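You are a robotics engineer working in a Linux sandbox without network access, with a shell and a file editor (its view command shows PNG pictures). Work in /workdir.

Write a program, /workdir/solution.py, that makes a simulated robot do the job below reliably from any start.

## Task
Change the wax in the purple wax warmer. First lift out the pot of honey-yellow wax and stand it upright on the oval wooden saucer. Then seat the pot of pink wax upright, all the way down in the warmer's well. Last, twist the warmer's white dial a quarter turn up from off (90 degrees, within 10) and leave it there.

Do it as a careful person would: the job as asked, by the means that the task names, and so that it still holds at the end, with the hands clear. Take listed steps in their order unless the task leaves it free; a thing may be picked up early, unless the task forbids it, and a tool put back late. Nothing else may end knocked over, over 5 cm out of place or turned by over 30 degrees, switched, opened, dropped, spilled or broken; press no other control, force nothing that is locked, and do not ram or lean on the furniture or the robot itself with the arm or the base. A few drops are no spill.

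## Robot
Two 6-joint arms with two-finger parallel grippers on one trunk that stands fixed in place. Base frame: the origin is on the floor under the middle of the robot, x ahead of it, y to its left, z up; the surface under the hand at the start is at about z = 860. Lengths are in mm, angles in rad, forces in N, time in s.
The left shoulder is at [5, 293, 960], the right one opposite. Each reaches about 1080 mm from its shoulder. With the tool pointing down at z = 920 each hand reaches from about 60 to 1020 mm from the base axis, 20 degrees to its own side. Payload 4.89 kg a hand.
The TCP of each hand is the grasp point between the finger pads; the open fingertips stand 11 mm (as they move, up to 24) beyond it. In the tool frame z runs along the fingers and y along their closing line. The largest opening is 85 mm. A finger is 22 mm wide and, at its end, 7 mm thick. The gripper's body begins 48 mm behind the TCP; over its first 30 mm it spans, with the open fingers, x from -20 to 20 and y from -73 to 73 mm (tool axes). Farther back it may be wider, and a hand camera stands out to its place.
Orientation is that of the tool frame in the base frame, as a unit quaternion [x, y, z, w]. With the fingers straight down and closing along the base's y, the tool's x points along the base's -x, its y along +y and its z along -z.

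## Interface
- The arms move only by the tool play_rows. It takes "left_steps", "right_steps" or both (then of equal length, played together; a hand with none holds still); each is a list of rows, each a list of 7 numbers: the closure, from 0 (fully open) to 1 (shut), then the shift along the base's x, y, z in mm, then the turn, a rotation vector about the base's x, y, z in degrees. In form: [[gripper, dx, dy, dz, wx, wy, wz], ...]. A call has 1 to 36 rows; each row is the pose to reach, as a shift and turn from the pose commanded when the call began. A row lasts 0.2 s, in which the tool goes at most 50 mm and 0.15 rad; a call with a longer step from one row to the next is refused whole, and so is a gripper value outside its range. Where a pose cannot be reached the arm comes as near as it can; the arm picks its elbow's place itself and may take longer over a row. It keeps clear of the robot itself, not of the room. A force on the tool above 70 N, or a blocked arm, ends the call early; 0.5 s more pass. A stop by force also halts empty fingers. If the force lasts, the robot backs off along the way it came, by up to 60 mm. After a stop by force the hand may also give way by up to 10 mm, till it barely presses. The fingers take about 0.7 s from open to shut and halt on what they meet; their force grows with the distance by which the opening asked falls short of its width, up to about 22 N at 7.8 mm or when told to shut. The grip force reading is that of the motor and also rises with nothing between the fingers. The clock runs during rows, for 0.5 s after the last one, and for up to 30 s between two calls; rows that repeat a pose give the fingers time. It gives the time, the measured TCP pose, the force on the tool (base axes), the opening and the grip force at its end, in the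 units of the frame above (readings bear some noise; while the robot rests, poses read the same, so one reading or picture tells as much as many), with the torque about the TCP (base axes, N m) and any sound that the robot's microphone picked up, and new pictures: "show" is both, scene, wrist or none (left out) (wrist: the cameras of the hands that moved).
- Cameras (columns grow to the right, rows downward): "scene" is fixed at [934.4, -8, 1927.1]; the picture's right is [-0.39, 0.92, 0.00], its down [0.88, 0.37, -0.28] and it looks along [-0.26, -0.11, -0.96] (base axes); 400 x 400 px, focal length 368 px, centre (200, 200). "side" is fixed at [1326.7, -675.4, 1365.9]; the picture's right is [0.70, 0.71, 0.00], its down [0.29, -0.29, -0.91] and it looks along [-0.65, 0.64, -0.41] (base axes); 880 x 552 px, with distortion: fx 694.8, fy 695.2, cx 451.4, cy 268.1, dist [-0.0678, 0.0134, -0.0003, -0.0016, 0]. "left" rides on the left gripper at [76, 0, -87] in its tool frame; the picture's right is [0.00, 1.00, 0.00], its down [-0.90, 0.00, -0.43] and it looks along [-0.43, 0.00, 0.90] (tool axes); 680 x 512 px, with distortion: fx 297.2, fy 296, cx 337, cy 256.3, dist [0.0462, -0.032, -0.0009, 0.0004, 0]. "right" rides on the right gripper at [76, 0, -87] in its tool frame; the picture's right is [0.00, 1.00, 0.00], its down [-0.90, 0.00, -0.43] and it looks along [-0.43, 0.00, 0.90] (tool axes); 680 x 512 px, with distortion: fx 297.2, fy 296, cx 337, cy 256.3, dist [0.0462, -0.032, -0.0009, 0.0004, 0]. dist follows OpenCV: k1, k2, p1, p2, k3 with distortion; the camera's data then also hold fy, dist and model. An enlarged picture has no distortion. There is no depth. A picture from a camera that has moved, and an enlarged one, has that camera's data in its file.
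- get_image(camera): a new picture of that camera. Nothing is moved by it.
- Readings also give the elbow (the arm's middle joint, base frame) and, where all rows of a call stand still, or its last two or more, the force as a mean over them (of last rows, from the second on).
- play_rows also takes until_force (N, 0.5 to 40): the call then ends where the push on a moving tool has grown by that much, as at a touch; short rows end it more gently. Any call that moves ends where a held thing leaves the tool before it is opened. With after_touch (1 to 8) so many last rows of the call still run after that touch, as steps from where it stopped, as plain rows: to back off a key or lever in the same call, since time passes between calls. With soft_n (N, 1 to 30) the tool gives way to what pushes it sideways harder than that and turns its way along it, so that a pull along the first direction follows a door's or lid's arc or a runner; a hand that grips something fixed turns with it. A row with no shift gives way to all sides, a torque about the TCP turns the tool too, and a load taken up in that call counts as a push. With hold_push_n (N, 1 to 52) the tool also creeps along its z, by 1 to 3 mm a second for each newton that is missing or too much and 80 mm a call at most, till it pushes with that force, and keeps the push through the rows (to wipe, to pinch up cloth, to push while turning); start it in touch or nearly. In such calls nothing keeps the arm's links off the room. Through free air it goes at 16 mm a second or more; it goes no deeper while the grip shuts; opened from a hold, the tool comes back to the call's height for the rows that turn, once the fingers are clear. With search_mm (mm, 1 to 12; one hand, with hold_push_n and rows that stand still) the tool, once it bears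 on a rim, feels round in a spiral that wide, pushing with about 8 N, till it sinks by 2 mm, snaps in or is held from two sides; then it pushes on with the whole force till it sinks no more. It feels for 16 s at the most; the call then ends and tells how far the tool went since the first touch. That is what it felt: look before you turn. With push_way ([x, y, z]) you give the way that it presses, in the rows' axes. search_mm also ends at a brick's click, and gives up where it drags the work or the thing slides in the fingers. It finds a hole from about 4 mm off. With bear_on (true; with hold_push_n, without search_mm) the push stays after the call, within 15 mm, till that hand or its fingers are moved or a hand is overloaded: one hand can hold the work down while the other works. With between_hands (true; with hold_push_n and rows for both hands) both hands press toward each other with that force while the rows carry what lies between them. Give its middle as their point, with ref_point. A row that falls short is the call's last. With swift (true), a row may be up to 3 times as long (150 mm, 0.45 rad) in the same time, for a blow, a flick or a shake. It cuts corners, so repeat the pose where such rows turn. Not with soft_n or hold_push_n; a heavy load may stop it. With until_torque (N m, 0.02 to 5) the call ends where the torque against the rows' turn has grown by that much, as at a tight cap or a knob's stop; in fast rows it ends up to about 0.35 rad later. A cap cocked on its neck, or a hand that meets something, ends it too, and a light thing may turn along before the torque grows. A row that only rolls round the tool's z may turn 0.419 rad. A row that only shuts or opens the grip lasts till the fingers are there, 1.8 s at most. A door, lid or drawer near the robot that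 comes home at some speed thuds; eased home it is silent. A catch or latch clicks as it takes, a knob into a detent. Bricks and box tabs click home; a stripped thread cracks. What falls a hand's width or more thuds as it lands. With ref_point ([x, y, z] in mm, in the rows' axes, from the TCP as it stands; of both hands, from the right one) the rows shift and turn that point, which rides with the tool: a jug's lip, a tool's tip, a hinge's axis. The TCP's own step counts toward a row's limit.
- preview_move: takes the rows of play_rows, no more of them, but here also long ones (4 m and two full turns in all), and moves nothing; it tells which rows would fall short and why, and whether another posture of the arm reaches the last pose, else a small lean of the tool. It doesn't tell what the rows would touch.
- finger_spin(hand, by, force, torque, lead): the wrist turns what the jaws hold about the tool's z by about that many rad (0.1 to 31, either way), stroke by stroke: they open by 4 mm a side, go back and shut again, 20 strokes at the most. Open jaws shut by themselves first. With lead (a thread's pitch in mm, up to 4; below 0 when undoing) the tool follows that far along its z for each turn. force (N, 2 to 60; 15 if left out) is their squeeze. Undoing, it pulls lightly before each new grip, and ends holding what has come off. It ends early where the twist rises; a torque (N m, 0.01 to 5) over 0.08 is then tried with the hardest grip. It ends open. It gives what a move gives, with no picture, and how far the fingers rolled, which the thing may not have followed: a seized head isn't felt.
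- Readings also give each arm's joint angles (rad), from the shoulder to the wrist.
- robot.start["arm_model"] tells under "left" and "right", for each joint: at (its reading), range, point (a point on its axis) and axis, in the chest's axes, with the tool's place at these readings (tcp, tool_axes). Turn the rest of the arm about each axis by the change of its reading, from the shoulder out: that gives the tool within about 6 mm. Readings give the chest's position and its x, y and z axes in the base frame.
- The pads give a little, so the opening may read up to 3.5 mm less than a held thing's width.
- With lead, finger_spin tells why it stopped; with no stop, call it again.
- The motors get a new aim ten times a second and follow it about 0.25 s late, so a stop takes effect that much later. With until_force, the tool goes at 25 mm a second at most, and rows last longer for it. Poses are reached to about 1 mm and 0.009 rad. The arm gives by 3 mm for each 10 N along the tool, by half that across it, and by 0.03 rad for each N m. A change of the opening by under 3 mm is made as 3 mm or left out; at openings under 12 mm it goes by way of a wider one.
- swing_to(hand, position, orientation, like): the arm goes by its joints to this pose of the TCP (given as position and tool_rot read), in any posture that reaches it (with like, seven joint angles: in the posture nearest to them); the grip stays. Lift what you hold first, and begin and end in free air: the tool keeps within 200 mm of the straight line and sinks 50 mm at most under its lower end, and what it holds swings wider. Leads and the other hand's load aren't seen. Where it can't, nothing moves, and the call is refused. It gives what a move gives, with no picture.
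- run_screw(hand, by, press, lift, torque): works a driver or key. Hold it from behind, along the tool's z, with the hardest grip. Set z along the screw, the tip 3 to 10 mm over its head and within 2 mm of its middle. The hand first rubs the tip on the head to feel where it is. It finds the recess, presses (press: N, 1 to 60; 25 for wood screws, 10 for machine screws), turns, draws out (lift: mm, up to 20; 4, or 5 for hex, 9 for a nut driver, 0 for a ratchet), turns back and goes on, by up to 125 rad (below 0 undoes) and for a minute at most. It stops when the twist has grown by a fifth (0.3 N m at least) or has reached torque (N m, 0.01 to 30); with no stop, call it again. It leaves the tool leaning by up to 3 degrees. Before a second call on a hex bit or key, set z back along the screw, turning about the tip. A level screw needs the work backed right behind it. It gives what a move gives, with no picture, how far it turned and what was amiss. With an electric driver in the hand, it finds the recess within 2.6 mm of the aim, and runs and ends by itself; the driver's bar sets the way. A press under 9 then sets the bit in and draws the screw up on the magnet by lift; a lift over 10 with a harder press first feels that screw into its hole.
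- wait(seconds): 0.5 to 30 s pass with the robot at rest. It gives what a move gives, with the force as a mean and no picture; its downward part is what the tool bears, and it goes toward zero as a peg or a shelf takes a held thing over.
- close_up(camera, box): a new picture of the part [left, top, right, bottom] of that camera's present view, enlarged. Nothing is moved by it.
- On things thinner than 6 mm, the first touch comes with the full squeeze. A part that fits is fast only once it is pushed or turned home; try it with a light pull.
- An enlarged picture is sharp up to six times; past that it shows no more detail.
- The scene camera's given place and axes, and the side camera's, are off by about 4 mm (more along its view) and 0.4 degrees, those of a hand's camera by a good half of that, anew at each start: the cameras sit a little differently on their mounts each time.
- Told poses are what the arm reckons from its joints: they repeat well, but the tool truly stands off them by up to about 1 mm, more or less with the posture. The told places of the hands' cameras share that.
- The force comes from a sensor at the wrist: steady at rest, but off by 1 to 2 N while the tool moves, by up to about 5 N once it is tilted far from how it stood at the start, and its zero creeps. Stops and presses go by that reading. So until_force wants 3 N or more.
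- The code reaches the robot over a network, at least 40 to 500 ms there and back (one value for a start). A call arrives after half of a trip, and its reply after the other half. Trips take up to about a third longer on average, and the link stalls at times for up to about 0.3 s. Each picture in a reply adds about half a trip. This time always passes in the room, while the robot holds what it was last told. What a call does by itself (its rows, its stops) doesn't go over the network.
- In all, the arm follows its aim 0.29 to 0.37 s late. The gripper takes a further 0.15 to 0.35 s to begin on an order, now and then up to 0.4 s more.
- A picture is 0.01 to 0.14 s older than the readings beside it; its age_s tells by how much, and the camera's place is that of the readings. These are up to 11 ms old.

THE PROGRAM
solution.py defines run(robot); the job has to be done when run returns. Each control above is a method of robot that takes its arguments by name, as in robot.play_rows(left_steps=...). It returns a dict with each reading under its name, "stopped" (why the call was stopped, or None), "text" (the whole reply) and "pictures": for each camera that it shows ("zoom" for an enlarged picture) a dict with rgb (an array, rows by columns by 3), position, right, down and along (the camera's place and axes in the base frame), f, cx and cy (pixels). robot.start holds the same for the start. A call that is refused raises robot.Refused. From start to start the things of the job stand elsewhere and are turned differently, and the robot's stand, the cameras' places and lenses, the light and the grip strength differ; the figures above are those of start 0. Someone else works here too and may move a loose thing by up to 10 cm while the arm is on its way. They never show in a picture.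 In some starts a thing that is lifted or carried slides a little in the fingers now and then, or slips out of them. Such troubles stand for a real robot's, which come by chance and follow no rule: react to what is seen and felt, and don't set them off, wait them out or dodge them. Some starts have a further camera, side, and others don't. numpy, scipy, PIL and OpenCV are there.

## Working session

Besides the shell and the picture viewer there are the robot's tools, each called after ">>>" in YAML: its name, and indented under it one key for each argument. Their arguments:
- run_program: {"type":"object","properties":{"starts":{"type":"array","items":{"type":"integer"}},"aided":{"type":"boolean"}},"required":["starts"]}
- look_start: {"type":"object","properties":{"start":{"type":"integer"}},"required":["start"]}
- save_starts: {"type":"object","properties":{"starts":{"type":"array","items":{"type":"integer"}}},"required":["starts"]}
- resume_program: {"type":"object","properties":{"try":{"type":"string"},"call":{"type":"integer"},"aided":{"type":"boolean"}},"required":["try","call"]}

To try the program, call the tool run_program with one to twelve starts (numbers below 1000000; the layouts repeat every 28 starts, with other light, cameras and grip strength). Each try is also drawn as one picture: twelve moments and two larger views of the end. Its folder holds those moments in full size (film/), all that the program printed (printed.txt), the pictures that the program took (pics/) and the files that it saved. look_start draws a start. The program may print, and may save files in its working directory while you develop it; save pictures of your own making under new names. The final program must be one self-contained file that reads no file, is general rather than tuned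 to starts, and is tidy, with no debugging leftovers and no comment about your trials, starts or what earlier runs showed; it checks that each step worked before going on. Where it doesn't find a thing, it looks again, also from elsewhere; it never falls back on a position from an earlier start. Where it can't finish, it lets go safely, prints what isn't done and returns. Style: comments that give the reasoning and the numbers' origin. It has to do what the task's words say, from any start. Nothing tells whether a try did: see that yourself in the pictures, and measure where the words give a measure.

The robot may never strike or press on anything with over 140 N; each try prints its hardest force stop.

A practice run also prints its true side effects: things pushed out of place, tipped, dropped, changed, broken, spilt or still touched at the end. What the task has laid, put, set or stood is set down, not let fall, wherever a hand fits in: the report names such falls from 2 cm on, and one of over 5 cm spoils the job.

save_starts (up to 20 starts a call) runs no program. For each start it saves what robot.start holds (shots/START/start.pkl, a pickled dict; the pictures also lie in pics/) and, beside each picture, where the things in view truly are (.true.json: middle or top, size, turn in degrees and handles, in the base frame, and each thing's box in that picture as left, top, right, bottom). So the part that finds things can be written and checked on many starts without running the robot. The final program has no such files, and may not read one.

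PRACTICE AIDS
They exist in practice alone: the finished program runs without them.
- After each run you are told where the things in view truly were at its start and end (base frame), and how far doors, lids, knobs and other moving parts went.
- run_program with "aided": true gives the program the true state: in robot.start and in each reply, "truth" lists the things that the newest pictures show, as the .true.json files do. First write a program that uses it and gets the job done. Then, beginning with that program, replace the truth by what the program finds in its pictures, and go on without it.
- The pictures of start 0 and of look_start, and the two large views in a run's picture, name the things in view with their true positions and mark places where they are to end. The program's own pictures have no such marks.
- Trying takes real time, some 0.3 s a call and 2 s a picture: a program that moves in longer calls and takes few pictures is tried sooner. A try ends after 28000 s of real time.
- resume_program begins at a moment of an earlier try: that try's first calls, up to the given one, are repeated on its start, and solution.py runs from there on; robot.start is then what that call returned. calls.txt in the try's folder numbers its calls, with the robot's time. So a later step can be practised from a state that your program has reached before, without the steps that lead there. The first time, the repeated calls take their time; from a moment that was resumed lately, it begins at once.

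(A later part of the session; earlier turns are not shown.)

```bash
cd /workdir && cat src/1_basics.py src/5_hand.py src/7_job.py
```

```text
"""Change the wax: honey pot out of the warmer and on to the saucer, pink pot into the well, dial a quarter turn up.

The things are found by their colour, and placed by fitting their known outlines to the edges in a picture: first
from the scene camera, then from the hand's camera just before each grasp and each set-down. One arm does all the
work. It takes the pots by their bails with slanting fingers, as the warmer stands under a shelf and near the end
of its reach, and it carries them low, so that a pot that slips has not far to fall.

Lengths are in mm and angles in rad. Poses are 4 x 4 matrices in the base frame. A thing's frame has its origin
under the thing's middle and z up; a pot's x runs along its bail, the warmer's y from its dial to the wall.
"""
import copy
import itertools
from collections import namedtuple

import cv2
import numpy as np
from scipy.spatial.transform import Rotation

rad = np.radians
UP = np.array([0.0, 0.0, 1.0])

# From the description of the robot.
COUNTER = 860.0
WIDE_OPEN = 85.0
FINGERTIP, FINGER_WIDTH, FINGER_THICKNESS = 24.0, 22.0, 7.0

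# Sizes of the things, measured in the hand camera's pictures.
POT_RADIUS, POT_RIM, POT_HEIGHT = 49.0, 76.0, 109.0
BAR = np.array([0.0, 0.0, 106.0])               # the middle of the bail's straight top
WARMER_RADIUS, WARMER_RIM, WARMER_TOP = 73.5, 99.5, 105.0      # a pot that misses the well rests at the rim's height
PANEL_FACE, DIAL_FACE, DIAL_HEIGHT = -84.0, -103.5, 38.0
SEATS = {'warmer': 34.0, 'saucer': 9.0}         # how high above the counter a pot stands in or on them
LEANING = rad(4)                                # a smaller tilt can't be told from upright in a picture
LYING, UPTURNED = rad(88), rad(146)             # a pot's tilt on its side, and upside down on its rim and bar
POTS = ('honey', 'pink')
TITLES = {'honey': 'pot of honey wax', 'pink': 'pot of pink wax', 'warmer': 'warmer', 'saucer': 'saucer'}


class Setback(Exception):
    """A step went wrong in a way that a new attempt may mend."""


class Trouble(Exception):
    """The job can't be taken further."""


# ---------------------------------------------------------------------------------------------------- geometry

def unit(v):
    return v / (np.linalg.norm(v, axis=-1, keepdims=True) + 1e-12)


def heading(angle):
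    return np.array([np.cos(angle), np.sin(angle), 0.0])


def bearing(v):
    return np.arctan2(v[1], v[0])


def pose(position, y, z):
    """A pose from its place and its y and z axes."""
    T = np.eye(4)
    T[:3] = np.column_stack([np.cross(y, z), y, z, position])
    return T


def standing(x, y, z, yaw):
    """The pose of an upright thing."""
    return pose([x, y, z], heading(yaw + np.pi / 2), UP)


def place(T, points):
    """Points of the frame T, in the base frame."""
    return np.asarray(points, float) @ T[:3, :3].T + T[:3, 3]


def shifted(T, shift):
    T = T.copy()
    T[:3, 3] += shift
    return T


def backed(T, distance):
    """A tool pose drawn back along its fingers."""
    return shifted(T, -distance * T[:3, 2])


def raised_to(T, height):
    return shifted(T, (height - T[2, 3]) * UP)


def turned(T, rotation_vector, point):
    """The pose T turned about a line through point."""
    M = np.eye(4)
    M[:3, :3] = Rotation.from_rotvec(rotation_vector).as_matrix()
    M[:3, 3] = point - M[:3, :3] @ point
    return M @ T


def tilt(T):
    return np.arccos(np.clip(T[2, 2], -1, 1))


def righted(T, point):
    """The pose T set upright by the shortest turn about a point of its own."""
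    return turned(T, tilt(T) * unit(np.cross(T[:3, 2], UP)), place(T, point))


def gap(A, B):
    """Distance and angle between two poses."""
    cosine = (np.trace(B[:3, :3] @ A[:3, :3].T) - 1) / 2
    return np.linalg.norm(B[:3, 3] - A[:3, 3]), np.arccos(np.clip(cosine, -1, 1))


def apart(A, B):
    """The level distance between two poses."""
    return np.linalg.norm(B[:2, 3] - A[:2, 3])


def between(A, B, shares):
    """Poses at the given shares of the straight way from A to B."""
    turn = Rotation.from_matrix(B[:3, :3] @ A[:3, :3].T).as_rotvec()
    T = np.tile(np.eye(4), (len(shares), 1, 1))
    T[:, :3, :3] = Rotation.from_rotvec(np.outer(shares, turn)).as_matrix() @ A[:3, :3]
    T[:, :3, 3] = A[:3, 3] + np.outer(shares, B[:3, 3] - A[:3, 3])
    return T


def along(*poses):
    """Poses on the way through the given ones, close enough together to check the way for room."""
    way = [poses[0][None]]
    for A, B in zip(poses, poses[1:]):
        distance, angle = gap(A, B)
        count = int(np.ceil(max(distance / 30, angle / 0.15, 1)))
        way.append(between(A, B, np.arange(1, count + 1) / count))
    return np.concatenate(way)


def ring(radius, z, count=32):
    angles = np.arange(count) * 2 * np.pi / count
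    return np.column_stack([radius * np.cos(angles), radius * np.sin(angles), np.full(count, float(z))])


def block(x0, x1, y0, y1, z0, z1):
    return np.array(list(itertools.product((x0, x1), (y0, y1), (z0, z1))), float)


# ------------------------------------------------------------------------------------------------------ moving

# Steps in mm a row, of the 50 allowed: for the empty hand, with a pot, near things, and up to a touch.
BRISK, STEADY, SLOW, CREEP = 36.0, 28.0, 14.0, 4.0
TOUCH = 4.5             # N; the force reading wanders by 2 N while the hand moves
NUDGE = 12.0            # N; about three times a pot's weight


class Hand:
    """One arm with its gripper and camera, moved by poses."""

    def __init__(self, robot, side):
        self.robot, self.side, self.opening = robot, side, WIDE_OPEN
        self.arm = Arm(robot.start, side)
        self.note(robot.start)
        self.home = self.T
        self.mount = mount_error(View(robot.start['pictures'][side]), self.T)

    def note(self, reply):
        self.T = np.eye(4)
        self.T[:3, :3] = Rotation.from_quat(reply[self.side + '_tool_rot']).as_matrix()
        self.T[:3, 3] = reply[self.side + '_position']
        self.width = reply[self.side + '_width']

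    def view(self):
        picture = self.robot.get_image(camera=self.side)['pictures'][self.side]
        return View(picture, self.T[:3, :3] @ self.mount, hand_parts(self.T, self.width))

    def play(self, poses, **options):
        """Plays one row for each pose. Returns why the robot stopped, or None."""
        rows = [[1 - self.opening / WIDE_OPEN, *(T[:3, 3] - self.T[:3, 3]),
                 *Rotation.from_matrix(T[:3, :3] @ self.T[:3, :3].T).as_rotvec(degrees=True)] for T in poses]
        reply = self.robot.play_rows(**{self.side + '_steps': np.round(rows, 3).tolist()}, **options)
        self.note(reply)
        return reply['stopped']

    def follow(self, way, step, **options):
        """Goes through the poses, easing in and out, by at most step mm a row. Returns why it stopped, or None."""
        way = [self.T, *way]
        gaps = np.array([gap(A, B) for A, B in zip(way, way[1:])])
        # Turning is paced so that a point 300 mm from the TCP goes no faster than the TCP may.
        clock = np.r_[0, np.cumsum(np.maximum(gaps[:, 0], 300 * gaps[:, 1]) / step + 1e-6)]
        count = int(np.ceil(clock[-1])) + 2
        pace = np.minimum(np.minimum(np.arange(1, count + 1), np.arange(count, 0, -1)), 3)
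        ticks = np.interp(np.cumsum(pace) / pace.sum() * clock[-1], clock, np.arange(len(way)))
        legs = np.minimum(ticks.astype(int), len(way) - 2)
        poses = np.array([between(way[k], way[k + 1], [tick - k])[0] for tick, k in zip(ticks, legs)])
        for part in np.array_split(poses, np.ceil(count / 36)):
            stopped = self.play(part, **options)
            if stopped:
                return stopped
        return None

    def move(self, way, step=BRISK):
        """Goes through the poses in free air, and checks that it got there."""
        stopped = self.follow(way, step)
        distance, angle = gap(self.T, way[-1])
        if stopped or distance > 6 or angle > 0.04:
            raise Setback(f'the hand did not get where it should ({stopped or "it fell short"})')

    def feel(self, target, force=TOUCH):
        """Creeps toward target until something resists with force. Returns by how much it fell short."""
        self.follow([target], CREEP, until_force=force)
        return gap(self.T, target)[0]

    def grip(self, opening):
        self.opening = opening
        self.play([self.T] * 2)
# ----------------------------------------------------------------------------------------------------- the job

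ATTEMPTS = 12       # for each step; standing up a pot that has fallen over can take several
QUARTER_TURN = rad(90)


class Job:
    """The steps of the job. Each one checks its own outcome, and raises a Setback where that is wrong."""

    def __init__(self, robot):
        self.watch = Watch(robot)
        self.things = self.watch.things
        self.hands = [Hand(robot, side) for side in ('left', 'right')]
        self.hand = self.room = None
        self.anchored = False
        self.held = self.load = None    # the pot in the hand, and its pose in the tool frame
        self.trail = []                 # that pot's poses since it was lifted

    # Finding the things

    def survey(self):
        """Finds all the things, and gives the job to the arm that is nearer to the warmer."""
        names = ['warmer', 'saucer', *POTS]
        seen = self.watch.glance('scene', names)
        for name in names:
            if name not in seen:
                self.find(name)
        self.hand, idle = sorted(self.hands, key=lambda hand: np.linalg.norm(
            hand.arm.shoulder - self.things['warmer'][:3, 3]))
        self.room = Room(self.things, self.hand.arm, idle.arm, idle.T)

    def find(self, name):
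        """Looks for a thing with one camera after the other, then again with the hands drawn back and swung aside."""
        def glanced():
            return any(self.watch.glance(camera, [name]) for camera in self.watch.cameras)

        hands = [self.hand] if self.hand else self.hands
        if any(self.watch.see(hand.view(), name) for hand in hands):
            return
        if name not in self.watch.dropped and glanced():    # a dropped pot is told by changes, so the arm must leave
            return
        if self.hand:
            self.travel(self.hand.home, BAIL_OPENING)
        for hand, swing in itertools.product(hands, rad([0, -35, 35])):
            hand.move([turned(shifted(hand.home, (-70, 0, 0)), swing * UP, hand.home[:3, 3])])
            found = glanced() or self.watch.see(hand.view(), name)
            hand.move([hand.home])
            if found:
                return
        raise Trouble(f'the {TITLES[name]} is nowhere to be seen')

    def anchor(self, view):
        """Places the room by the first close sight of the warmer, which also shows how the scene camera is off."""
        coarse = self.things['warmer']
        T, score = self.watch.spot(view, 'warmer')
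        if score < FOUND:
            raise Setback('the warmer was not seen from close by')
        self.watch.note('warmer', T)
        self.anchored = True
        shift = (self.things['warmer'] - coarse)[:3, 3] * (1, 1, 0)
        if np.linalg.norm(shift) < 25:      # more than that is no error of the camera: the warmer has been moved
            self.room.frame, self.watch.shifts['scene'] = self.things['warmer'], shift
            for name in ('saucer', 'pink'):
                self.things[name] = shifted(self.things[name], shift)

    # Moves that all steps share

    def travel(self, target, opening):
        """Takes the empty hand to target, around whatever is in its way."""
        way = plan_travel(self.room, self.hand.T, target, max(opening, self.hand.width))
        self.hand.opening = opening
        self.hand.move(way[1:])

    def release(self):
        """Opens the fingers, if they are shut, and draws them back as far as there is room."""
        hand = self.hand
        if hand.opening == 0:
            hand.grip(max(BAIL_OPENING, hand.width + 11))
        self.held = None
        way = approach(hand.T)[::-1]
        margins = self.room.without(*POTS).margin(way, hand.opening, 'dial')
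        free = np.logical_and.accumulate(margins >= min(margins[0], LEAST))
        hand.follow(way[:free.sum()], SLOW)

    def let_go(self):
        """Sets a held pot down at the last place on its way where it can stand, and draws the hand back."""
        if self.held and self.holding():
            here = int(np.argmin([gap(T, self.things[self.held])[0] for T in self.trail]))
            way = []
            for T in self.trail[here::-1]:
                way.append(T @ np.linalg.inv(self.load))
                if self.can_stand(T):
                    break
            self.hand.follow(way, SLOW)
            self.lower(COUNTER)
        if self.held:
            pot = self.hand.T @ self.load
            self.things[self.held] = raised_to(righted(pot, BAR), self.watch.floor(pot))
            self.watch.dropped.add(self.held)
        self.release()

    def persist(self, step, *arguments):
        """Tries a step until it has worked."""
        for attempt in range(ATTEMPTS):
            try:
                return step(*arguments, again=attempt > 0)
            except Setback as setback:
                print(f'Trying again: {setback}.')
                self.let_go()
        raise Trouble(f'it went wrong {ATTEMPTS} times')

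    # Moving a pot

    def transfer(self, name, base, again):
        """Takes a pot from wherever it is, and stands it on the saucer or in the warmer."""
        if again:
            self.find(name)
            self.find(base)
        self.take(name, self.reach_for(name, base))
        if tilt(self.things[name]) > LEANING:
            self.let_swing(base)
        self.carry(base)
        self.seat(base)
        self.things[name] = raised_to(self.things[name], self.seat_point(base)[2])
        self.release()
        self.check_seated(name, base)
        self.watch.dropped.discard(name)

    def seat_point(self, base):
        return np.array([*self.things[base][:2, 3], COUNTER + SEATS[base]])

    def reach_for(self, name, base):
        """Brings the hand before the pot's bail, and returns a style of grasp that suits where things are by then."""
        for _ in range(4):
            if self.upturned(name):
                self.tip_over(name)
            planned = dict(self.things)
            style = plan_grasp(self.room, name, self.seat_point(base))
            self.travel(viewpoint(bail_grasp(self.things[name], style)), BAIL_OPENING)
            view = self.hand.view()
            if not self.anchored:
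                self.anchor(view)
            if not self.watch.see(view, name):
                self.find(name)
                continue
            self.watch.glance('scene', [other for other in ('saucer', *POTS) if other != name])
            changes = [gap(planned[other], T) for other, T in self.things.items()]
            if all(distance < 20 and angle < rad(10) for distance, angle in changes):
                return style
        raise Setback(f'the {TITLES[name]} was not seen to stay in one place')

    def upturned(self, name):
        return tilt(self.things[name]) > (LYING + UPTURNED) / 2

    def tip_over(self, name):
        """Lays a pot that has landed upside down on its side, where its bail can be got at."""
        start, end = plan_nudge(self.room, name)
        self.travel(backed(start, 80), BAIL_OPENING)
        self.hand.grip(0)
        if self.hand.feel(start) < 4:
            self.hand.feel(end, NUDGE)
        self.hand.move([shifted(self.hand.T, 50 * UP)], SLOW)       # drawn back, the fingers could drag it along
        self.travel(self.hand.home, BAIL_OPENING)
        self.find(name)
        if self.upturned(name):
            raise Setback(f'the {TITLES[name]} is still upside down')

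    def take(self, name, style):
        """Takes a last look from 60 mm, and grips the bar."""
        hand, expected = self.hand, self.things[name]
        hand.move([backed(bail_grasp(expected, style), 60)], STEADY)
        if not self.watch.see(hand.view(), name):
            raise Setback(f'the {TITLES[name]} was not seen before the fingers')
        distance, angle = gap(expected, self.things[name])
        if distance > 10 or angle > rad(8):     # more than the grasp was planned to have room for
            raise Setback(f'the {TITLES[name]} is no longer where it was')
        grasp = bail_grasp(self.things[name], style)
        hand.move([backed(grasp, 45)], SLOW)
        if hand.feel(grasp) > 4:
            raise Setback('the fingers met something on their way to the bail')
        hand.grip(0)
        if not self.holding():
            raise Setback('the fingers did not close on the bar')
        # The pads centre the bar between them.
        self.held, self.load = name, np.linalg.inv(hand.T) @ self.things[name]
        self.load[1, 3] -= place(self.load, BAR)[1]
        self.trail = [self.things[name]]

    def holding(self):
        return 3 < self.hand.width < 9      # the bar is 6 mm thick, and the pads give a little

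    def carry_through(self, poses, step=STEADY):
        """Moves the held pot through the poses, and checks that it is still in the fingers."""
        self.trail += list(poses)
        try:
            self.hand.move(poses @ np.linalg.inv(self.load), step)
        finally:
            self.things[self.held] = self.hand.T @ self.load
            if not self.holding():
                raise Setback(f'the {TITLES[self.held]} slipped out of the fingers')

    def see_load(self):
        """Sees how the pot hangs in the hand by now, and returns the view."""
        view = self.hand.view()
        if not self.watch.see_held(view, self.held, self.hand.T):
            raise Setback(f'the {TITLES[self.held]} was not seen in the hand')
        self.load = np.linalg.inv(self.hand.T) @ self.things[self.held]
        return view

    def let_swing(self, base):
        """Lifts a pot that leans or lies, and sees how far it has swung upright."""
        pot = self.things[self.held]
        self.trail = []     # there is no way back into the pose that it had
        self.carry_through([shifted(pot, self.route(base).lift)], SLOW)
        self.see_load()
        self.trail = [self.things[self.held]]

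    def route(self, base):
        return Carry(self.room.without(self.held), self.things[self.held], self.seat_point(base))

    def can_stand(self, T):
        """Whether the held pot could be set down on the counter under the pose T, with room for the hand."""
        room, down = self.room.without(self.held), raised_to(T, COUNTER)
        return (room.carry_height(down[None, :3, 3])[0] == CARRY_LOW and not room.near_edge(down[:3, 3])
                and apart(T, self.things['saucer']) > 120 and tilt(T) < LEANING
                and room.margin(approach(down @ np.linalg.inv(self.load)), BAIL_OPENING).min() > LEAST)

    def carry(self, base):
        """Carries the held pot until it is seen to hover over the base."""
        for _ in range(3):
            way = self.route(base).plan(self.load)[1]
            if way is None:
                raise Setback(f'there is no room to carry the {TITLES[self.held]} as it is held')
            if base == 'warmer':
                # Over the warmer a fall would be a long one, so the hold is checked at the last low place.
                low = [k for k, T in enumerate(way) if T[2, 3] < COUNTER + CARRY_LOW + 1 and self.can_stand(T)]
                last = max(low, default=-1) + 1
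                if last:
                    before = grip_depth(np.eye(4), self.load)
                    self.carry_through(way[:last])
                    self.see_load()
                    if grip_depth(np.eye(4), self.load) < before - 7:       # a quarter of a full bite
                        raise Setback(f'the {TITLES[self.held]} has slid toward the fingertips')
                    way = way[last:]
            self.carry_through(way)
            if not (self.watch.see(self.see_load(), base) or self.watch.glance('scene', [base])):
                raise Setback(f'the {TITLES[base]} was not seen under the pot')
            if apart(self.things[self.held], self.things[base]) < 25:
                return
        raise Setback(f'the {TITLES[base]} was not seen to stay in one place')

    def lower(self, floor):
        """Lowers the held pot until it bears on something. Returns how far that is above the height floor."""
        pot = self.hand.T @ self.load
        self.hand.feel(shifted(self.hand.T, (floor - 8 - pot[2, 3]) * UP))
        self.things[self.held] = self.hand.T @ self.load
        return self.things[self.held][2, 3] - floor

    def seat(self, base):
        """Centres the hovering pot over the base, and lowers it on to it."""
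        for _ in range(3):
            pot = self.things[self.held]
            hover = standing(*self.seat_point(base)[:2], pot[2, 3], bearing(pot[:3, 0]))
            # 20 mm of the way down are kept for feeling, in case the pot slides just now.
            top = WARMER_TOP if base == 'warmer' else SEATS[base]
            self.carry_through(np.array([hover, raised_to(hover, min(hover[2, 3], COUNTER + top + 20))]), SLOW)
            short = self.lower(self.seat_point(base)[2])
            if not self.holding():
                raise Setback(f'the {TITLES[self.held]} slipped out of the fingers')
            if short < 25:      # a slide in the fingers accounts for that much; on the warmer's rim it would be 65
                return
            self.carry_through(hover[None], SLOW)
            self.watch.see(self.see_load(), base)
        raise Setback(f'the {TITLES[self.held]} does not go down')

    def check_seated(self, name, base):
        """Checks that the pot stands upright in the middle of its base, and at the base's own height."""
        view = self.hand.view()
        if not self.watch.see(view, name):
            raise Setback(f'the {TITLES[name]} was not seen on the {TITLES[base]}')
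        pot = fit(view, POT_TOP, self.things[name], silhouettes(view), 4, FREE).pose
        too_high = (place(pot, BAR) - BAR - self.seat_point(base))[2]
        # One picture gives the height to a few mm. A quarter of its radius off the middle, a pot still stands firm.
        if tilt(pot) > LEANING or abs(too_high) > 5 or apart(self.things[name], self.things[base]) > 12:
            raise Setback(f'the {TITLES[name]} does not stand properly on the {TITLES[base]}')

    # The dial

    def read_dial(self):
        """Places the warmer anew by its front, and returns the angle of the dial's mark."""
        view = self.hand.view()
        warmer, score = track(view, WARMER_FRONT, self.things['warmer'], self.watch.covers(view, 'warmer'))
        angle = dial_reading(view, warmer) if score >= FOUND else None
        if angle is None:
            raise Setback("the dial's mark was not seen")
        self.watch.note('warmer', warmer)
        return angle

    def turn_dial(self, again):
        """Turns the dial stroke by stroke until its mark is seen to stand at a quarter turn."""
        hand, angle = self.hand, 0.0
        if again:
            self.find('warmer')
        for _ in range(8):      # two or three strokes do it, and the rest are for mending
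            lean, roll, stroke = plan_stroke(self.room, QUARTER_TURN - angle)
            self.travel(backed(dial_grasp(self.things['warmer'], lean, roll), 45), DIAL_OPENING)
            planned, angle = angle, self.read_dial()
            if abs(angle - planned) < rad(4):
                if hand.feel(dial_grasp(self.things['warmer'], lean, roll)) > 5:
                    raise Setback('the fingers met something on their way to the dial')
                hand.grip(0)
                if not 21 < hand.width < 30:        # the dial tapers from 27 to 24 mm, and the pads give a little
                    raise Setback('the fingers did not close on the dial')
                axis, point = self.things['warmer'][:3, 1], place(self.things['warmer'], DIAL_HEIGHT * UP)
                hand.move([turned(hand.T, share * stroke * axis, point) for share in np.linspace(0.1, 1, 10)], 20)
                hand.grip(DIAL_OPENING)
                hand.move([backed(hand.T, 45)], SLOW)
                angle = self.read_dial()
            if abs(angle - QUARTER_TURN) < rad(3.5):    # 10 are allowed, and a reading may be off by 2
                return
        raise Trouble(f'the dial stays at {np.degrees(angle):.0f} degrees')

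    def finish(self, again):
        """Takes the hand clear of the work, and puts back a pot that has been moved in the meantime."""
        self.travel(self.hand.home, DIAL_OPENING)
        self.watch.glance('scene', ['saucer', *POTS])
        for name, base in (('honey', 'saucer'), ('pink', 'warmer')):
            if apart(self.things[name], self.things[base]) > 25:
                self.transfer(name, base, again)
                self.travel(self.hand.home, DIAL_OPENING)


def run(robot):
    job = Job(robot)
    steps = [('stand the pot of honey wax on the saucer', job.transfer, 'honey', 'saucer'),
             ('seat the pot of pink wax in the warmer', job.transfer, 'pink', 'warmer'),
             ('turn the dial a quarter turn up', job.turn_dial),
             ('leave both pots in their places, with the hands clear', job.finish)]
    try:
        job.survey()
        while steps:
            task, step, *arguments = steps[0]
            job.persist(step, *arguments)
            print(f'Done: {task}.')
            steps.pop(0)
    except (Setback, Trouble, robot.Refused) as trouble:
        print(f'Giving up: {trouble}.')
        if job.hand:
            job.let_go()
    for task, *_ in steps:
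        print(f'Not done: {task}.')
```

```bash
cd /workdir && cat src/6_watch.py; ls shots | tr '\n' ' '; ls
```

```text
# ----------------------------------------------------------------------------------------------- keeping track

class Watch:
    """Keeps track of where the things are."""

    def __init__(self, robot):
        self.robot, self.things = robot, {}
        self.cameras = [camera for camera in ('scene', 'side') if camera in robot.start['pictures']]
        self.first_views = {camera: View(robot.start['pictures'][camera]) for camera in self.cameras}
        self.shifts = {camera: np.zeros(3) for camera in self.cameras}
        self.dropped = set()    # pots that left the hand unplanned, and so may lean or lie

    def floor(self, T):
        """The height at which a pot stands at the place of T: in the well, on the warmer's rim, saucer or counter."""
        for base, reach, height in (('warmer', 35, SEATS['warmer']), ('warmer', 100, WARMER_RIM),
                                    ('saucer', 35, SEATS['saucer'])):
            if base in self.things and apart(T, self.things[base]) < reach:
                return COUNTER + height
        return COUNTER

    def askew(self, T):
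        """Whether a pot at the pose T leans, lies or is caught above its floor."""
        return tilt(T) > LEANING or abs(T[2, 3] - self.floor(T)) > 6

    def unmoved(self, name, T):
        """Whether a sighting from afar, which may be off by 10 mm, agrees with what is known of a thing."""
        known = self.things.get(name)
        return known is not None and apart(T, known) < 15 and abs(tilt(T) - tilt(known)) < rad(15)

    def convincing(self, name, T, score):
        """Whether a sighting can be acted on.

        A weak one is enough to bear out what is known, and for the warmer, much of whose outline is in shadow.
        """
        if name in self.dropped:
            return score >= SURE and (score >= SURE_ASKEW or not self.askew(T))
        return score >= SURE or score >= FOUND and (name == 'warmer' or self.unmoved(name, T))

    def note(self, name, T):
        """Notes a thing's pose. What stands upright is put exactly upright on its floor."""
        if name != 'warmer' and name in self.things and T[:3, 0] @ self.things[name][:3, 0] < 0:
            T = T @ np.diag([-1, -1, 1, 1])     # it looks the same turned half round
        if name not in self.dropped or not self.askew(T):
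            T = standing(*T[:2, 3], self.floor(T) if name in POTS else COUNTER, bearing(T[:3, 0]))
        self.things[name] = T

    def covers(self, view, name):
        """The outlines of what may hide a thing: the fingers, and pots that are on it or nearer to the camera."""
        parts = []
        for other in POTS:
            if other != name and other in self.things and name in self.things:
                pot = self.things[other]
                mine, theirs = (np.linalg.norm(T[:2, 3] - view.eye[:2]) for T in (self.things[name], pot))
                if theirs < mine + POT_RADIUS or name in self.dropped:
                    sunk = 'warmer' in self.things and apart(pot, self.things['warmer']) < 35
                    parts += pot_parts(pot, COUNTER + WARMER_TOP * sunk)
        return silhouettes(view, parts)

    def spot(self, view, name, earlier=None):
        """The best sighting of a thing: where it was, or else wherever its colour shows.

        A dropped pot may hide its colour; a fixed camera then goes by what has changed since its earlier view.
        """
        covers, sighting = self.covers(view, name), best_of([])
        if name in self.things:
            sighting = track(view, shape_of(name, view, self.things[name]), self.things[name], covers)
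        if sighting.score < CLEAR:
            levels, marked = (0, SEATS['warmer'], WARMER_RIM) if name in POTS else (0,), coloured(view, name)
            guesses = [T for level in levels for T in spots(view, marked, COUNTER + level, *PATCHES[name])]
            if name in POTS:
                guesses = [raised_to(T, self.floor(T)) for T in guesses if abs(self.floor(T) - T[2, 3]) < 15]
            sighting = best_of([sighting, search(view, name, guesses, covers)])
        if sighting.score < CLEAR and name in self.dropped:
            likely = changed(view, earlier) if earlier else coloured(view, name)
            sighting = best_of([sighting, fallen_pot(view, name, likely, self.things['warmer'], covers)])
        return sighting

    def see(self, view, name):
        """Places a thing by a picture from the hand. Returns whether it was seen.

        From more than 400 mm a pixel is over a millimetre wide, so such a picture doesn't better a known place.
        """
        T, score = self.spot(view, name)
        if name in self.dropped:    # it may stand a little askew, which an upright fit would hide
            loose = search(view, name, [T, self.things[name]], self.covers(view, name), FREE)
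            if loose.score > score - 0.03 and (self.askew(loose.pose) or score < SURE):
                T, score = loose
        if not self.convincing(name, T, score):
            return False
        if name == 'warmer' and name in self.things:    # its front, which alone tells its heading, may be hidden
            T = shifted(self.things[name], (T - self.things[name])[:3, 3])
        if np.linalg.norm(T[:3, 3] - view.eye) < 400 or not self.unmoved(name, T):
            self.note(name, T)
        return True

    def glance(self, camera, names):
        """Looks for things with a fixed camera, and returns those that were seen.

        Such a camera is too coarse to better a known place, so it only tells of things that are new or have been moved.
        """
        view, seen = View(self.robot.get_image(camera=camera)['pictures'][camera], self.shifts[camera]), []
        for name in names:
            T, score = self.spot(view, name, self.first_views[camera])
            if score >= FOUND and self.unmoved(name, T) or score >= 0.8 * FOUND and self.zoom_in(camera, view, name, T):
                seen.append(name)
        return seen

    def zoom_in(self, camera, view, name, guess):
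        """Places a thing by an enlarged picture of the 260 mm around guess. Returns whether it was seen there."""
        middle = place(guess, 50 * UP)
        half = int(130 * view.focal[0] / view.depth(middle))
        u, v = np.clip(view.pixels(middle), half, view.size - half).astype(int).tolist()
        reply = self.robot.close_up(camera=camera, box=[u - half, v - half, u + half, v + half])
        zoom = View(reply['pictures']['zoom'], self.shifts[camera])
        T, score = search(zoom, name, [guess], self.covers(zoom, name), FREE if tilt(guess) > LEANING else FROM_AFAR)
        if not self.convincing(name, T, score):
            return False
        self.note(name, raised_to(T, guess[2, 3]))
        return True

    def see_held(self, view, name, tool):
        """Places a pot that hangs in the hand. Returns whether it was seen.

        It may have slid toward the fingertips, and if it leaned it may have swung about its bar and about the pads.
        """
        pot, bar = self.things[name], place(self.things[name], BAR)
        guesses = [shifted(pot, slide * tool[:3, 2]) for slide in (0, 6, 12, 18)]
        if tilt(pot) > LEANING:
            swings = (turned(turned(pot, a * pot[:3, 0], bar), b * tool[:3, 1], bar)
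                      for a, b in itertools.product(rad(range(-90, 91, 12)), repeat=2))
            guesses += [T for T in swings if tilt(T) < tilt(pot)]
        T, score = best_of(fit(view, WHOLE_POT, guess, silhouettes(view), 6, FREE) for guess in guesses)
        if score >= FOUND:
            self.things[name] = T if tilt(T) > LEANING else righted(T, POT_RIM * UP)
        return score >= FOUND
0 1 10 1011 1018 1023 1025 1031 1039 1046 1051 1059 1067 1074 11 1102 1130 1158 1186 12 1214 1242 1270 1298 13 1326 14 15 16 17 18 19 2 20 21 22 23 24 25 26 27 28 29 3 30 31 32 33 34 35 36 37 38 39 4 5 6 66 7 8 81 87 9 94 __pycache__
dev
pics
runs
shots
solution.py
src
src_backup1
src_backup2
start0
tools
```

```bash
cd /workdir && cat src/2_vision.py
```

```text
# ------------------------------------------------------------------------------------------------------ seeing

def sample(image, uv):
    return cv2.remap(image, uv.astype(np.float32), None, cv2.INTER_LINEAR, borderMode=cv2.BORDER_REPLICATE)


class View:
    """A picture without distortion or colour cast, its camera, and the shades in which the things stand out.

    camera_shift corrects the camera's told place; in_front holds convex parts that are right before the lens.
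    """

    def __init__(self, picture, camera_shift=0.0, in_front=()):
        self.in_front = list(in_front)
        self.eye = np.array(picture['position'], float) + camera_shift
        self.axes = np.array([picture[axis] for axis in ('right', 'down', 'along')], float)
        self.focal = np.array([picture['f'], picture.get('fy', picture['f'])], float)
        self.centre = np.array([picture['cx'], picture['cy']]) - 0.5        # OpenCV counts from a pixel's middle
        rgb = np.ascontiguousarray(picture['rgb'], np.uint8)
        self.size = np.array(rgb.shape[1::-1])
        if picture.get('dist') is not None:
            lens = np.vstack([np.column_stack([np.diag(self.focal), self.centre]), [0, 0, 1]])
            maps = cv2.initUndistortRectifyMap(lens, np.array(picture['dist'], float), None, lens,
                                               rgb.shape[1::-1], cv2.CV_32FC1)
            rgb = cv2.remap(rgb, *maps, cv2.INTER_LINEAR, borderMode=cv2.BORDER_REPLICATE)
        rgb = cv2.GaussianBlur(rgb.astype(np.float32), (0, 0), 0.6)
        # Counter, wall and floor are grey, so the nearly grey pixels show the colour cast.
        some = rgb[::6, ::6].reshape(-1, 3) + 1
        grey = some[(some.min(1) > 0.7 * some.max(1)) & (some.min(1) > 50)]
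        if len(grey) > 100:
            rgb *= np.median(grey.mean(1, keepdims=True) / grey, axis=0)
        self.hsv = cv2.cvtColor(rgb, cv2.COLOR_RGB2HSV)
        # Each shade is high on its part and lower around it, by about 1 at a clear edge. Logarithms and ratios make
        # that hold in any light; the 25 keeps the grain of dark pixels down. Black also means colourless, which is
        # all that tells the bail from honey wax in the shade.
        r, g, b = cv2.split(rgb)
        low, high = np.minimum(np.minimum(r, g), b) + 25, np.maximum(np.maximum(r, g), b) + 25
        self.shades = {
            'white': 2 * np.log(low), 'metal': 5 * np.log(low), 'wax': -2 * np.log(low),
            'black': 1.5 * low / high - 2 * np.log(high), 'red': 5 * (r - np.maximum(g, b)) / high,
            'purple': 5 * (b - g) / high, 'lining': 5 * (np.minimum(g, r) - b) / high, 'wood': 5 * (r - b) / high,
        }

    def depth(self, P):
        return (P - self.eye) @ self.axes[2]

    def pixels(self, P):
        Q = (P - self.eye) @ self.axes.T
        return self.centre + self.focal * Q[..., :2] / np.maximum(Q[..., 2:], 1)

    def shows(self, P):
        uv = self.pixels(P)
        return np.all((uv >= 2) & (uv < self.size - 3), axis=-1) & (self.depth(P) > 30)

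    def sample(self, image, P):
        return sample(image, self.pixels(P))


def wire(a, b):
    """A straight piece of the bail, which lies in the pot's xz plane."""
    a, b, y = np.array(a, float), np.array(b, float), np.array([0.0, 1.0, 0.0])
    section = ring(2.6, 0, 8)[:, :2] @ np.array([unit(np.cross(b - a, y)), y])
    return np.vstack([a + section, b + section])


def dial_ring(radius, y):
    return ring(radius, y, 16)[:, [0, 2, 1]] + DIAL_HEIGHT * UP


# A shape is a set of convex parts: their corner points, their shade, and the parts that hide or join their outline.
# The measures are those at which the outlines lie best on close pictures of the things.
Part = namedtuple('Part', 'points shade neighbours', defaults=((),))
BAIL = {
    'bar': Part(wire(BAR - (35, 0, 0), BAR + (35, 0, 0)), 'black'),
    'leg': Part(wire((-47, 0, POT_RIM), (-41, 0, 101)), 'black'),
    'other leg': Part(wire((47, 0, POT_RIM), (41, 0, 101)), 'black'),
}
POT_TOP = {**BAIL, 'mouth': Part(ring(47, POT_RIM), 'wax', tuple(BAIL))}
WHOLE_POT = {**POT_TOP, 'collar': Part(ring(52, POT_RIM - 2), None),
             'body': Part(np.vstack([ring(47, 2), ring(48.6, POT_RIM - 4)]), 'metal', ('collar',))}
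POT_FROM_BEHIND = {**{name: part._replace(neighbours=('body',)) for name, part in BAIL.items()},
                   'body': Part(np.vstack([ring(47, 2), ring(48.6, POT_RIM)]), 'metal', ('leg', 'other leg'))}
POT_FROM_BELOW = {**POT_FROM_BEHIND, 'foot': Part(ring(47, 1), 'metal')}
WARMER_FRONT = {
    'body': Part(np.vstack([ring(WARMER_RADIUS, 4), ring(69.5, WARMER_RIM), ring(61.5, WARMER_TOP)]), 'purple',
                 ('panel', 'dial')),
    'panel': Part(block(-42, 42, -82.7, -55, 11.5, 88.5), 'purple', ('body', 'dial')),
    'dial': Part(np.vstack([dial_ring(13.7, PANEL_FACE - 0.5), dial_ring(12, DIAL_FACE + 0.5)]), 'white'),
}
CONTROLS = {**WARMER_FRONT, 'body': WARMER_FRONT['body']._replace(shade=None)}
BASES = {
    'warmer': {**WARMER_FRONT, 'well': Part(ring(52, 99), 'lining')},
    'saucer': {'top': Part(ring(1, 10, 64) * (67, 47, 1), 'wood')},
}
OPEN_FINGERS = {
    **{('finger', s): Part(block(11, 11, s * 44.1, s * 49.4, -27, -4), 'white') for s in (-1, 1)},
    **{('pad', s): Part(np.vstack([block(11, 11, s * 42.5, s * 44.1, -26, 7),
                                   block(-10.2, -10.2, s * 42.5, s * 44.1, -26, 10.5)]), 'black') for s in (-1, 1)},
}

# How far a fit may move a thing from its guess: mm along, and rad about, the base's x, y and z. A fixed camera's
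# told place is off most along its view, which makes things seem higher or lower.
STANDING = np.array([20, 20, 1, 0.004, 0.004, 0.5])
FROM_AFAR = np.array([20, 20, 8, 0.004, 0.004, 0.5])
FREE = np.array([20, 20, 20, 0.15, 0.15, 0.2])

# The share of its outline that a thing has on edges of the picture. Look-alikes get about half at the most. The
# thing itself, wrongly turned, gets about three quarters, and so may a chance fit of a pot that is free to lean.
FOUND, SURE, SURE_ASKEW, CLEAR = 0.5, 0.7, 0.8, 0.85
Sighting = namedtuple('Sighting', 'pose score')


def shape_of(name, view, T):
    """What shows of a thing at the pose T."""
    facing = unit(view.eye - place(T, POT_RIM * UP)) @ T[:3, 2]
    if name in BASES or facing > 0.3 or tilt(T) < LEANING:
        return BASES.get(name, POT_TOP)
    return POT_FROM_BEHIND if facing > -0.5 else POT_FROM_BELOW


def best_of(sightings):
    return max(sightings, key=lambda sighting: sighting.score, default=Sighting(None, 0.0))


def hull(view, P):
    """Those of a convex part's points that make its outline in the picture, in their order."""
    return P[cv2.convexHull(view.pixels(P).astype(np.float32), returnPoints=False)[:, 0]]


def within(uv, corners, grown):
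    """Which pixels lie in the convex polygon, grown by so many pixels."""
    outward = unit((np.roll(corners, -1, axis=0) - corners)[:, ::-1] * (1, -1))
    return np.all(uv @ outward.T - np.sum(corners * outward, 1) < grown, axis=1)


def outline(view, shape, T, covers):
    """For each visible part: its shade, points 3.5 mm apart on its outline, and their outward way in the picture."""
    hulls = {name: hull(view, place(T, part.points)) for name, part in shape.items()}
    edges = []
    for name, part in shape.items():
        corners = hulls[name]
        sides = np.roll(corners, -1, axis=0) - corners
        ends = np.r_[0, np.cumsum(np.linalg.norm(sides, axis=1))]
        marks = np.arange(1.75, ends[-1], 3.5)
        k = np.searchsorted(ends, marks) - 1
        P = corners[k] + unit(sides[k]) * (marks - ends[k])[:, None]
        uv, seen = view.pixels(P), view.shows(P)
        outward = unit((view.pixels(P + unit(sides[k])) - uv)[:, ::-1] * (1, -1))
        for other in part.neighbours:
            seen &= ~within(uv, view.pixels(hulls[other]), 1.5)
        for cover in covers:
            seen &= ~within(uv, cover, 3)
        if part.shade and seen.any():
            edges.append((part.shade, P[seen], outward[seen]))
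    return edges


def nearest_edges(view, shade, P, outward, reach):
    """How far outside each point the picture's best edge within reach lies (pixels), and its strength (0 to 1)."""
    step = max(0.5, reach / 12)
    count = np.ceil(reach / step) + 2
    offsets = np.arange(-count, count + 1) * step
    profile = sample(view.shades[shade], view.pixels(P)[:, None] + outward[:, None] * offsets[:, None])
    drop = profile[:, :-4] + profile[:, 1:-3] - profile[:, 3:-1] - profile[:, 4:]
    if shade == 'metal':        # it can be lighter or darker than what is behind it
        drop = np.abs(drop)
    offsets = offsets[2:-2]
    appeal = np.sqrt(np.maximum(drop, 0)) * (1 - 0.5 * (offsets / offsets[-1]) ** 2)
    best = np.argmax(appeal[:, 1:-1], axis=1) + 1
    before, peak, after = (drop[np.arange(len(P)), best + k] for k in (-1, 0, 1))
    vertex = np.clip((after - before) / np.maximum(4 * peak - 2 * before - 2 * after, 1e-6), -1, 1)
    return offsets[best] + step * vertex, np.clip(peak, 0, 1)


def fit(view, shape, guess, covers, leeway, doubt):
    """The pose within about leeway mm of guess at which the shape's outline lies on the picture's edges."""
    T, moved = guess, np.zeros(6)
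    middle = np.vstack([part.points for part in shape.values()]).mean(0)
    distance = view.depth(place(T, middle))
    if distance < 50:
        return Sighting(T, 0.0)
    scale = view.focal[0] / distance
    # Gauss-Newton steps, with the edges looked for ever nearer and stray ones weighed down.
    for reach in np.maximum(scale * np.array([leeway, leeway, leeway / 2, leeway / 4, 1.5, 1.5, 1.5]), 2.5):
        edges = outline(view, shape, T, covers)
        if sum(len(P) for _, P, _ in edges) < 25:
            return Sighting(T, 0.0)
        P, outward = (np.vstack([edge[k] for edge in edges]) for k in (1, 2))
        offset, strength = np.hstack([nearest_edges(view, *edge, reach) for edge in edges])
        flat = (view.pixels(P) - view.centre) / view.focal
        pull = np.column_stack([outward, -np.sum(outward * flat, 1)]) @ view.axes
        pull *= view.focal[0] / view.depth(P)[:, None]
        pivot = place(T, middle)
        slopes, step = np.hstack([pull, np.cross(P - pivot, pull)]), np.zeros(6)
        for softness in (reach, reach / 2, reach / 4):
            weighted = slopes.T * 0.2 * strength ** 2 / (1 + ((offset - slopes @ step) / softness) ** 2) ** 2
            step = np.linalg.solve(weighted @ slopes + np.diag(doubt ** -2.0), weighted @ offset - moved / doubt ** 2)
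        T = shifted(turned(T, step[3:], pivot), step[:3])
        moved += step
    # A point is on an edge within a pixel, or within what the shapes and the camera's told place may be off.
    on_edge = np.abs(offset - slopes @ step) < max(1.0, (0.8 + distance / 2500) * scale)
    return Sighting(T, np.mean(on_edge * np.minimum(2 * strength, 1)))


def track(view, shape, guess, covers, doubt=STANDING):
    """The best fit from guess and from places around it, for a thing that is known to within some 25 mm."""
    best = fit(view, shape, guess, covers, 6, doubt)
    for radius in (10, 22):
        if best.score < CLEAR:
            best = best_of([best, *(fit(view, shape, shifted(guess, shift), covers, 9, doubt)
                                    for shift in ring(radius, 0, 6))])
    return best


# Each thing's hue with its spread (degrees) and its least and most saturation; and the height and area of the patch
# that has this colour from above.
COLOURS = {'honey': (33, 9, 0.55, 1.0), 'pink': (346, 12, 0.24, 0.65), 'warmer': (265, 18, 0.2, 1.0),
           'saucer': (39, 10, 0.16, 0.55)}
PATCHES = {'honey': (POT_RIM, 6900), 'pink': (POT_RIM, 6900), 'warmer': (80, 20000), 'saucer': (SEATS['saucer'], 9900)}


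def coloured(view, name):
    """Marks the pixels that have a thing's colour."""
    hue, spread, palest, richest = COLOURS[name]
    h, s, v = cv2.split(view.hsv)
    return np.float32((np.abs((h - hue + 180) % 360 - 180) < spread) & (s > palest) & (s < richest) & (v > 20))


def spots(view, marked, floor, height, area):
    """Poses on the level floor, the likeliest first, under marked patches that lie at height and have about area."""
    # A plan, in cells of 4 mm, of all that the arms can reach.
    cell, corner = 4.0, np.array([100.0, -1200.0, floor + height])
    grid = corner + cell * np.stack(np.meshgrid(np.arange(330), np.arange(600), 0), axis=-1)[:, :, 0]
    plan = np.uint8((view.sample(marked, grid) > 0.5) & view.shows(grid))
    plan = cv2.morphologyEx(plan, cv2.MORPH_OPEN, np.ones((2, 2), np.uint8), anchor=(0, 0))
    plan = cv2.morphologyEx(plan, cv2.MORPH_CLOSE, np.ones((5, 5), np.uint8))       # bridges the bail
    found = []
    for contour in cv2.findContours(plan, cv2.RETR_EXTERNAL, cv2.CHAIN_APPROX_SIMPLE)[0]:
        m = cv2.moments(cv2.convexHull(contour))
        share = m['m00'] * cell ** 2 / area
        if 0.2 < share < 3:
            x, y = corner[:2] + cell * np.array([m['m10'], m['m01']]) / m['m00']
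            found.append((abs(np.log(share)), standing(x, y, floor, 0)))
    return [T for _, T in sorted(found, key=lambda spot: spot[0])[:3]]


def search(view, name, guesses, covers, doubt=STANDING):
    """The best fit at the given places, whatever the heading. Pots and saucer look the same turned half round."""
    turns, leeway = (range(0, 360, 20), 16) if name == 'warmer' else (range(0, 180, 20), 10)
    fits = [fit(view, shape_of(name, view, T), turned(T, rad(angle) * T[:3, 2], T[:3, 3]), covers, leeway, doubt)
            for T in guesses for angle in turns]
    if name == 'warmer':    # its round body fits at any heading, so panel and dial count for half
        fits = [Sighting(T, (score + fit(view, CONTROLS, T, covers, 2, doubt).score) / 2) for T, score in fits]
    return best_of(fits)


def changed(view, earlier):
    """Marks the pixels of a fixed camera that have become lighter or darker than the picture as a whole."""
    difference = cv2.GaussianBlur(view.shades['white'] - earlier.shades['white'], (0, 0), 1)
    return np.minimum(cv2.blur(np.abs(difference - np.median(difference)), (5, 5)) / 0.25, 1)


# Where the bar of a pot that fell at the warmer can be: the middle (in the warmer's frame) and radius of an area,
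# and the pot's tilts in degrees there, each with the height that the bar then has.
RESTS = [((0, 0, 200), 110, [(0, 205), (15, 200), (30, 185), (45, 168)]),   # on the rim, or dipping into the well
         ((-60, -220, 50), 300, [(88, 51)])]                                # on its side on the free counter


def bail_matches(view, likely, middle, radius, leans):
    """The hundred poses of a pot at which its bail best covers thin dark lines, and its mouth the likely pixels."""
    scale = view.focal[0] / max(view.depth(middle), 100)
    thin = cv2.morphologyEx(view.shades['black'], cv2.MORPH_TOPHAT, np.ones((2 * int(6 * scale) + 3,) * 2, np.uint8))
    thin = np.sqrt(cv2.GaussianBlur(np.minimum(thin, 1.5), (0, 0), 2 * scale))
    bail = np.array([share * part.points[:8].mean(0) + (1 - share) * part.points[8:].mean(0)
                     for part in BAIL.values() for share in (0.1, 0.5, 0.9)])
    inside = np.vstack([ring(30, POT_RIM - 8, 4), ring(20, POT_RIM - 20, 3)])
    steps = np.arange(-radius, radius + 1, 5.0)
    grid = np.array([[(middle[0] + x, middle[1] + y, 0)] for x in steps for y in steps if np.hypot(x, y) <= radius])
    matches = []
    for (lean, height), direction, yaw in itertools.product(leans, rad(range(0, 360, 20)), rad(range(0, 180, 20))):
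        if lean or not direction:
            bar = (COUNTER + height) * UP
            T = turned(standing(*(bar - BAR), direction + yaw), rad(lean) * heading(direction), bar)
            match = (view.sample(thin, grid + place(T, bail)).mean(1)
                     * view.sample(likely, grid + place(T, inside)).mean(1) ** 2)
            matches.append((match.max(), shifted(T, grid[match.argmax(), 0])))
    return [T for _, T in sorted(matches, key=lambda match: -match[0])[:100]]


def fallen_pot(view, name, likely, warmer, covers):
    """The best sighting of a pot that doesn't stand on a floor. likely marks the pixels that may belong to it."""
    for cover in covers:
        cv2.fillConvexPoly(likely, np.int32(cover), 0)
    guesses = [T for middle, *rest in RESTS for T in bail_matches(view, likely, place(warmer, middle), *rest)]
    # Upside down, a pot hides its bail. Its body's middle is then 59 mm up, and near the middle of a patch that may
    # take in its shadow too.
    places = [T[:2, 3] + shift[:2] for T in spots(view, likely, COUNTER, 59, 12000) if apart(T, warmer) > 120
              for shift in (np.zeros(3), *ring(22, 0, 6))]
    for (x, y), direction in itertools.product(places, rad(range(0, 360, 30))):
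        T = standing(x, y, COUNTER + 59 - POT_RIM / 2, direction)
        guesses.append(turned(T, UPTURNED * T[:3, 0], place(T, POT_RIM / 2 * UP)))
    return best_of(fit(view, shape_of(name, view, T), T, covers, 10, FREE)
                   for T in guesses if view.shows(place(T, WHOLE_POT['body'].points)).mean() > 0.9)


def hand_parts(T, opening):
    """The palm and the fingers as convex parts, for what they hide from the hand's camera."""
    half = opening / 2
    tip = FINGERTIP + 1 - 13 * (opening / WIDE_OPEN) ** 3       # the fingers swing back as they open
    parts = [block(-38, 38, -42, 42, -80, -66)]
    for s in (-1, 1):
        parts += [block(-12, 12, s * half, s * (half + 9), tip - 40, tip),
                  block(-8, 8, s * half, s * (half + 16), tip - 40, tip - 8),
                  np.vstack([block(-15, 15, s * half, s * (half + 28), tip - 60, tip - 46),
                             block(-20, 20, s * 10, s * 62, -75, -66)])]
    return [place(T, part) for part in parts]


def pot_parts(T, lowest):
    """What a pot hides, as convex parts; below the height lowest it is itself hidden."""
    body = place(T, np.vstack([ring(POT_RADIUS, 0), ring(POT_RADIUS + 1, POT_RIM)]))
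    body[:, 2] = np.maximum(body[:, 2], lowest)
    return [body, *(place(T, part.points) for part in BAIL.values())]


def silhouettes(view, parts=()):
    """The outlines in the picture of the given parts and of what is right before the lens."""
    return [view.pixels(hull(view, part)) for part in [*view.in_front, *parts] if view.depth(part).max() > 30]


def mount_error(view, tool):
    """How far the hand's camera sits from its told place (tool axes), going by where it sees the open fingers."""
    doubt = np.array([5, 5, 5, 1e-4, 1e-4, 1e-4])
    T, score = best_of(fit(view, OPEN_FINGERS, shifted(tool, tool[:3, :3] @ shift), [], 2, doubt)
                       for shift in itertools.product((-3, 0, 3), repeat=3))
    return (tool - T)[:3, 3] @ tool[:3, :3] if score > SURE else np.zeros(3)


def dial_reading(view, warmer):
    """The angle of the dial's red mark, from the warmer's left (off) through straight up; None if it isn't seen."""
    left, up = np.meshgrid(*[np.arange(-13, 13.1, 0.25)] * 2)
    face = place(warmer, np.stack([-left, np.full_like(left, DIAL_FACE), DIAL_HEIGHT + up], axis=-1))
    red = view.sample(view.shades['red'], face) * (np.hypot(left, up) < 13)
    # The mark is a bar of 9 by 2 mm. Its direction doesn't depend on just where the dial's middle is.
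    weight = np.maximum(red - red.max() / 2, 0).ravel()
    if red.max() < 0.3 or not view.shows(face).all():
        return None
    points = np.array([left.ravel(), up.ravel()])
    middle = np.average(points, axis=1, weights=weight)
    (short, long), axes = np.linalg.eigh(np.cov(points, aweights=weight))
    if long < 4 * short or abs(middle @ axes[:, 0]) > 3:
        return None
    return bearing(axes[:, 1] * np.sign(middle @ axes[:, 1]))
```

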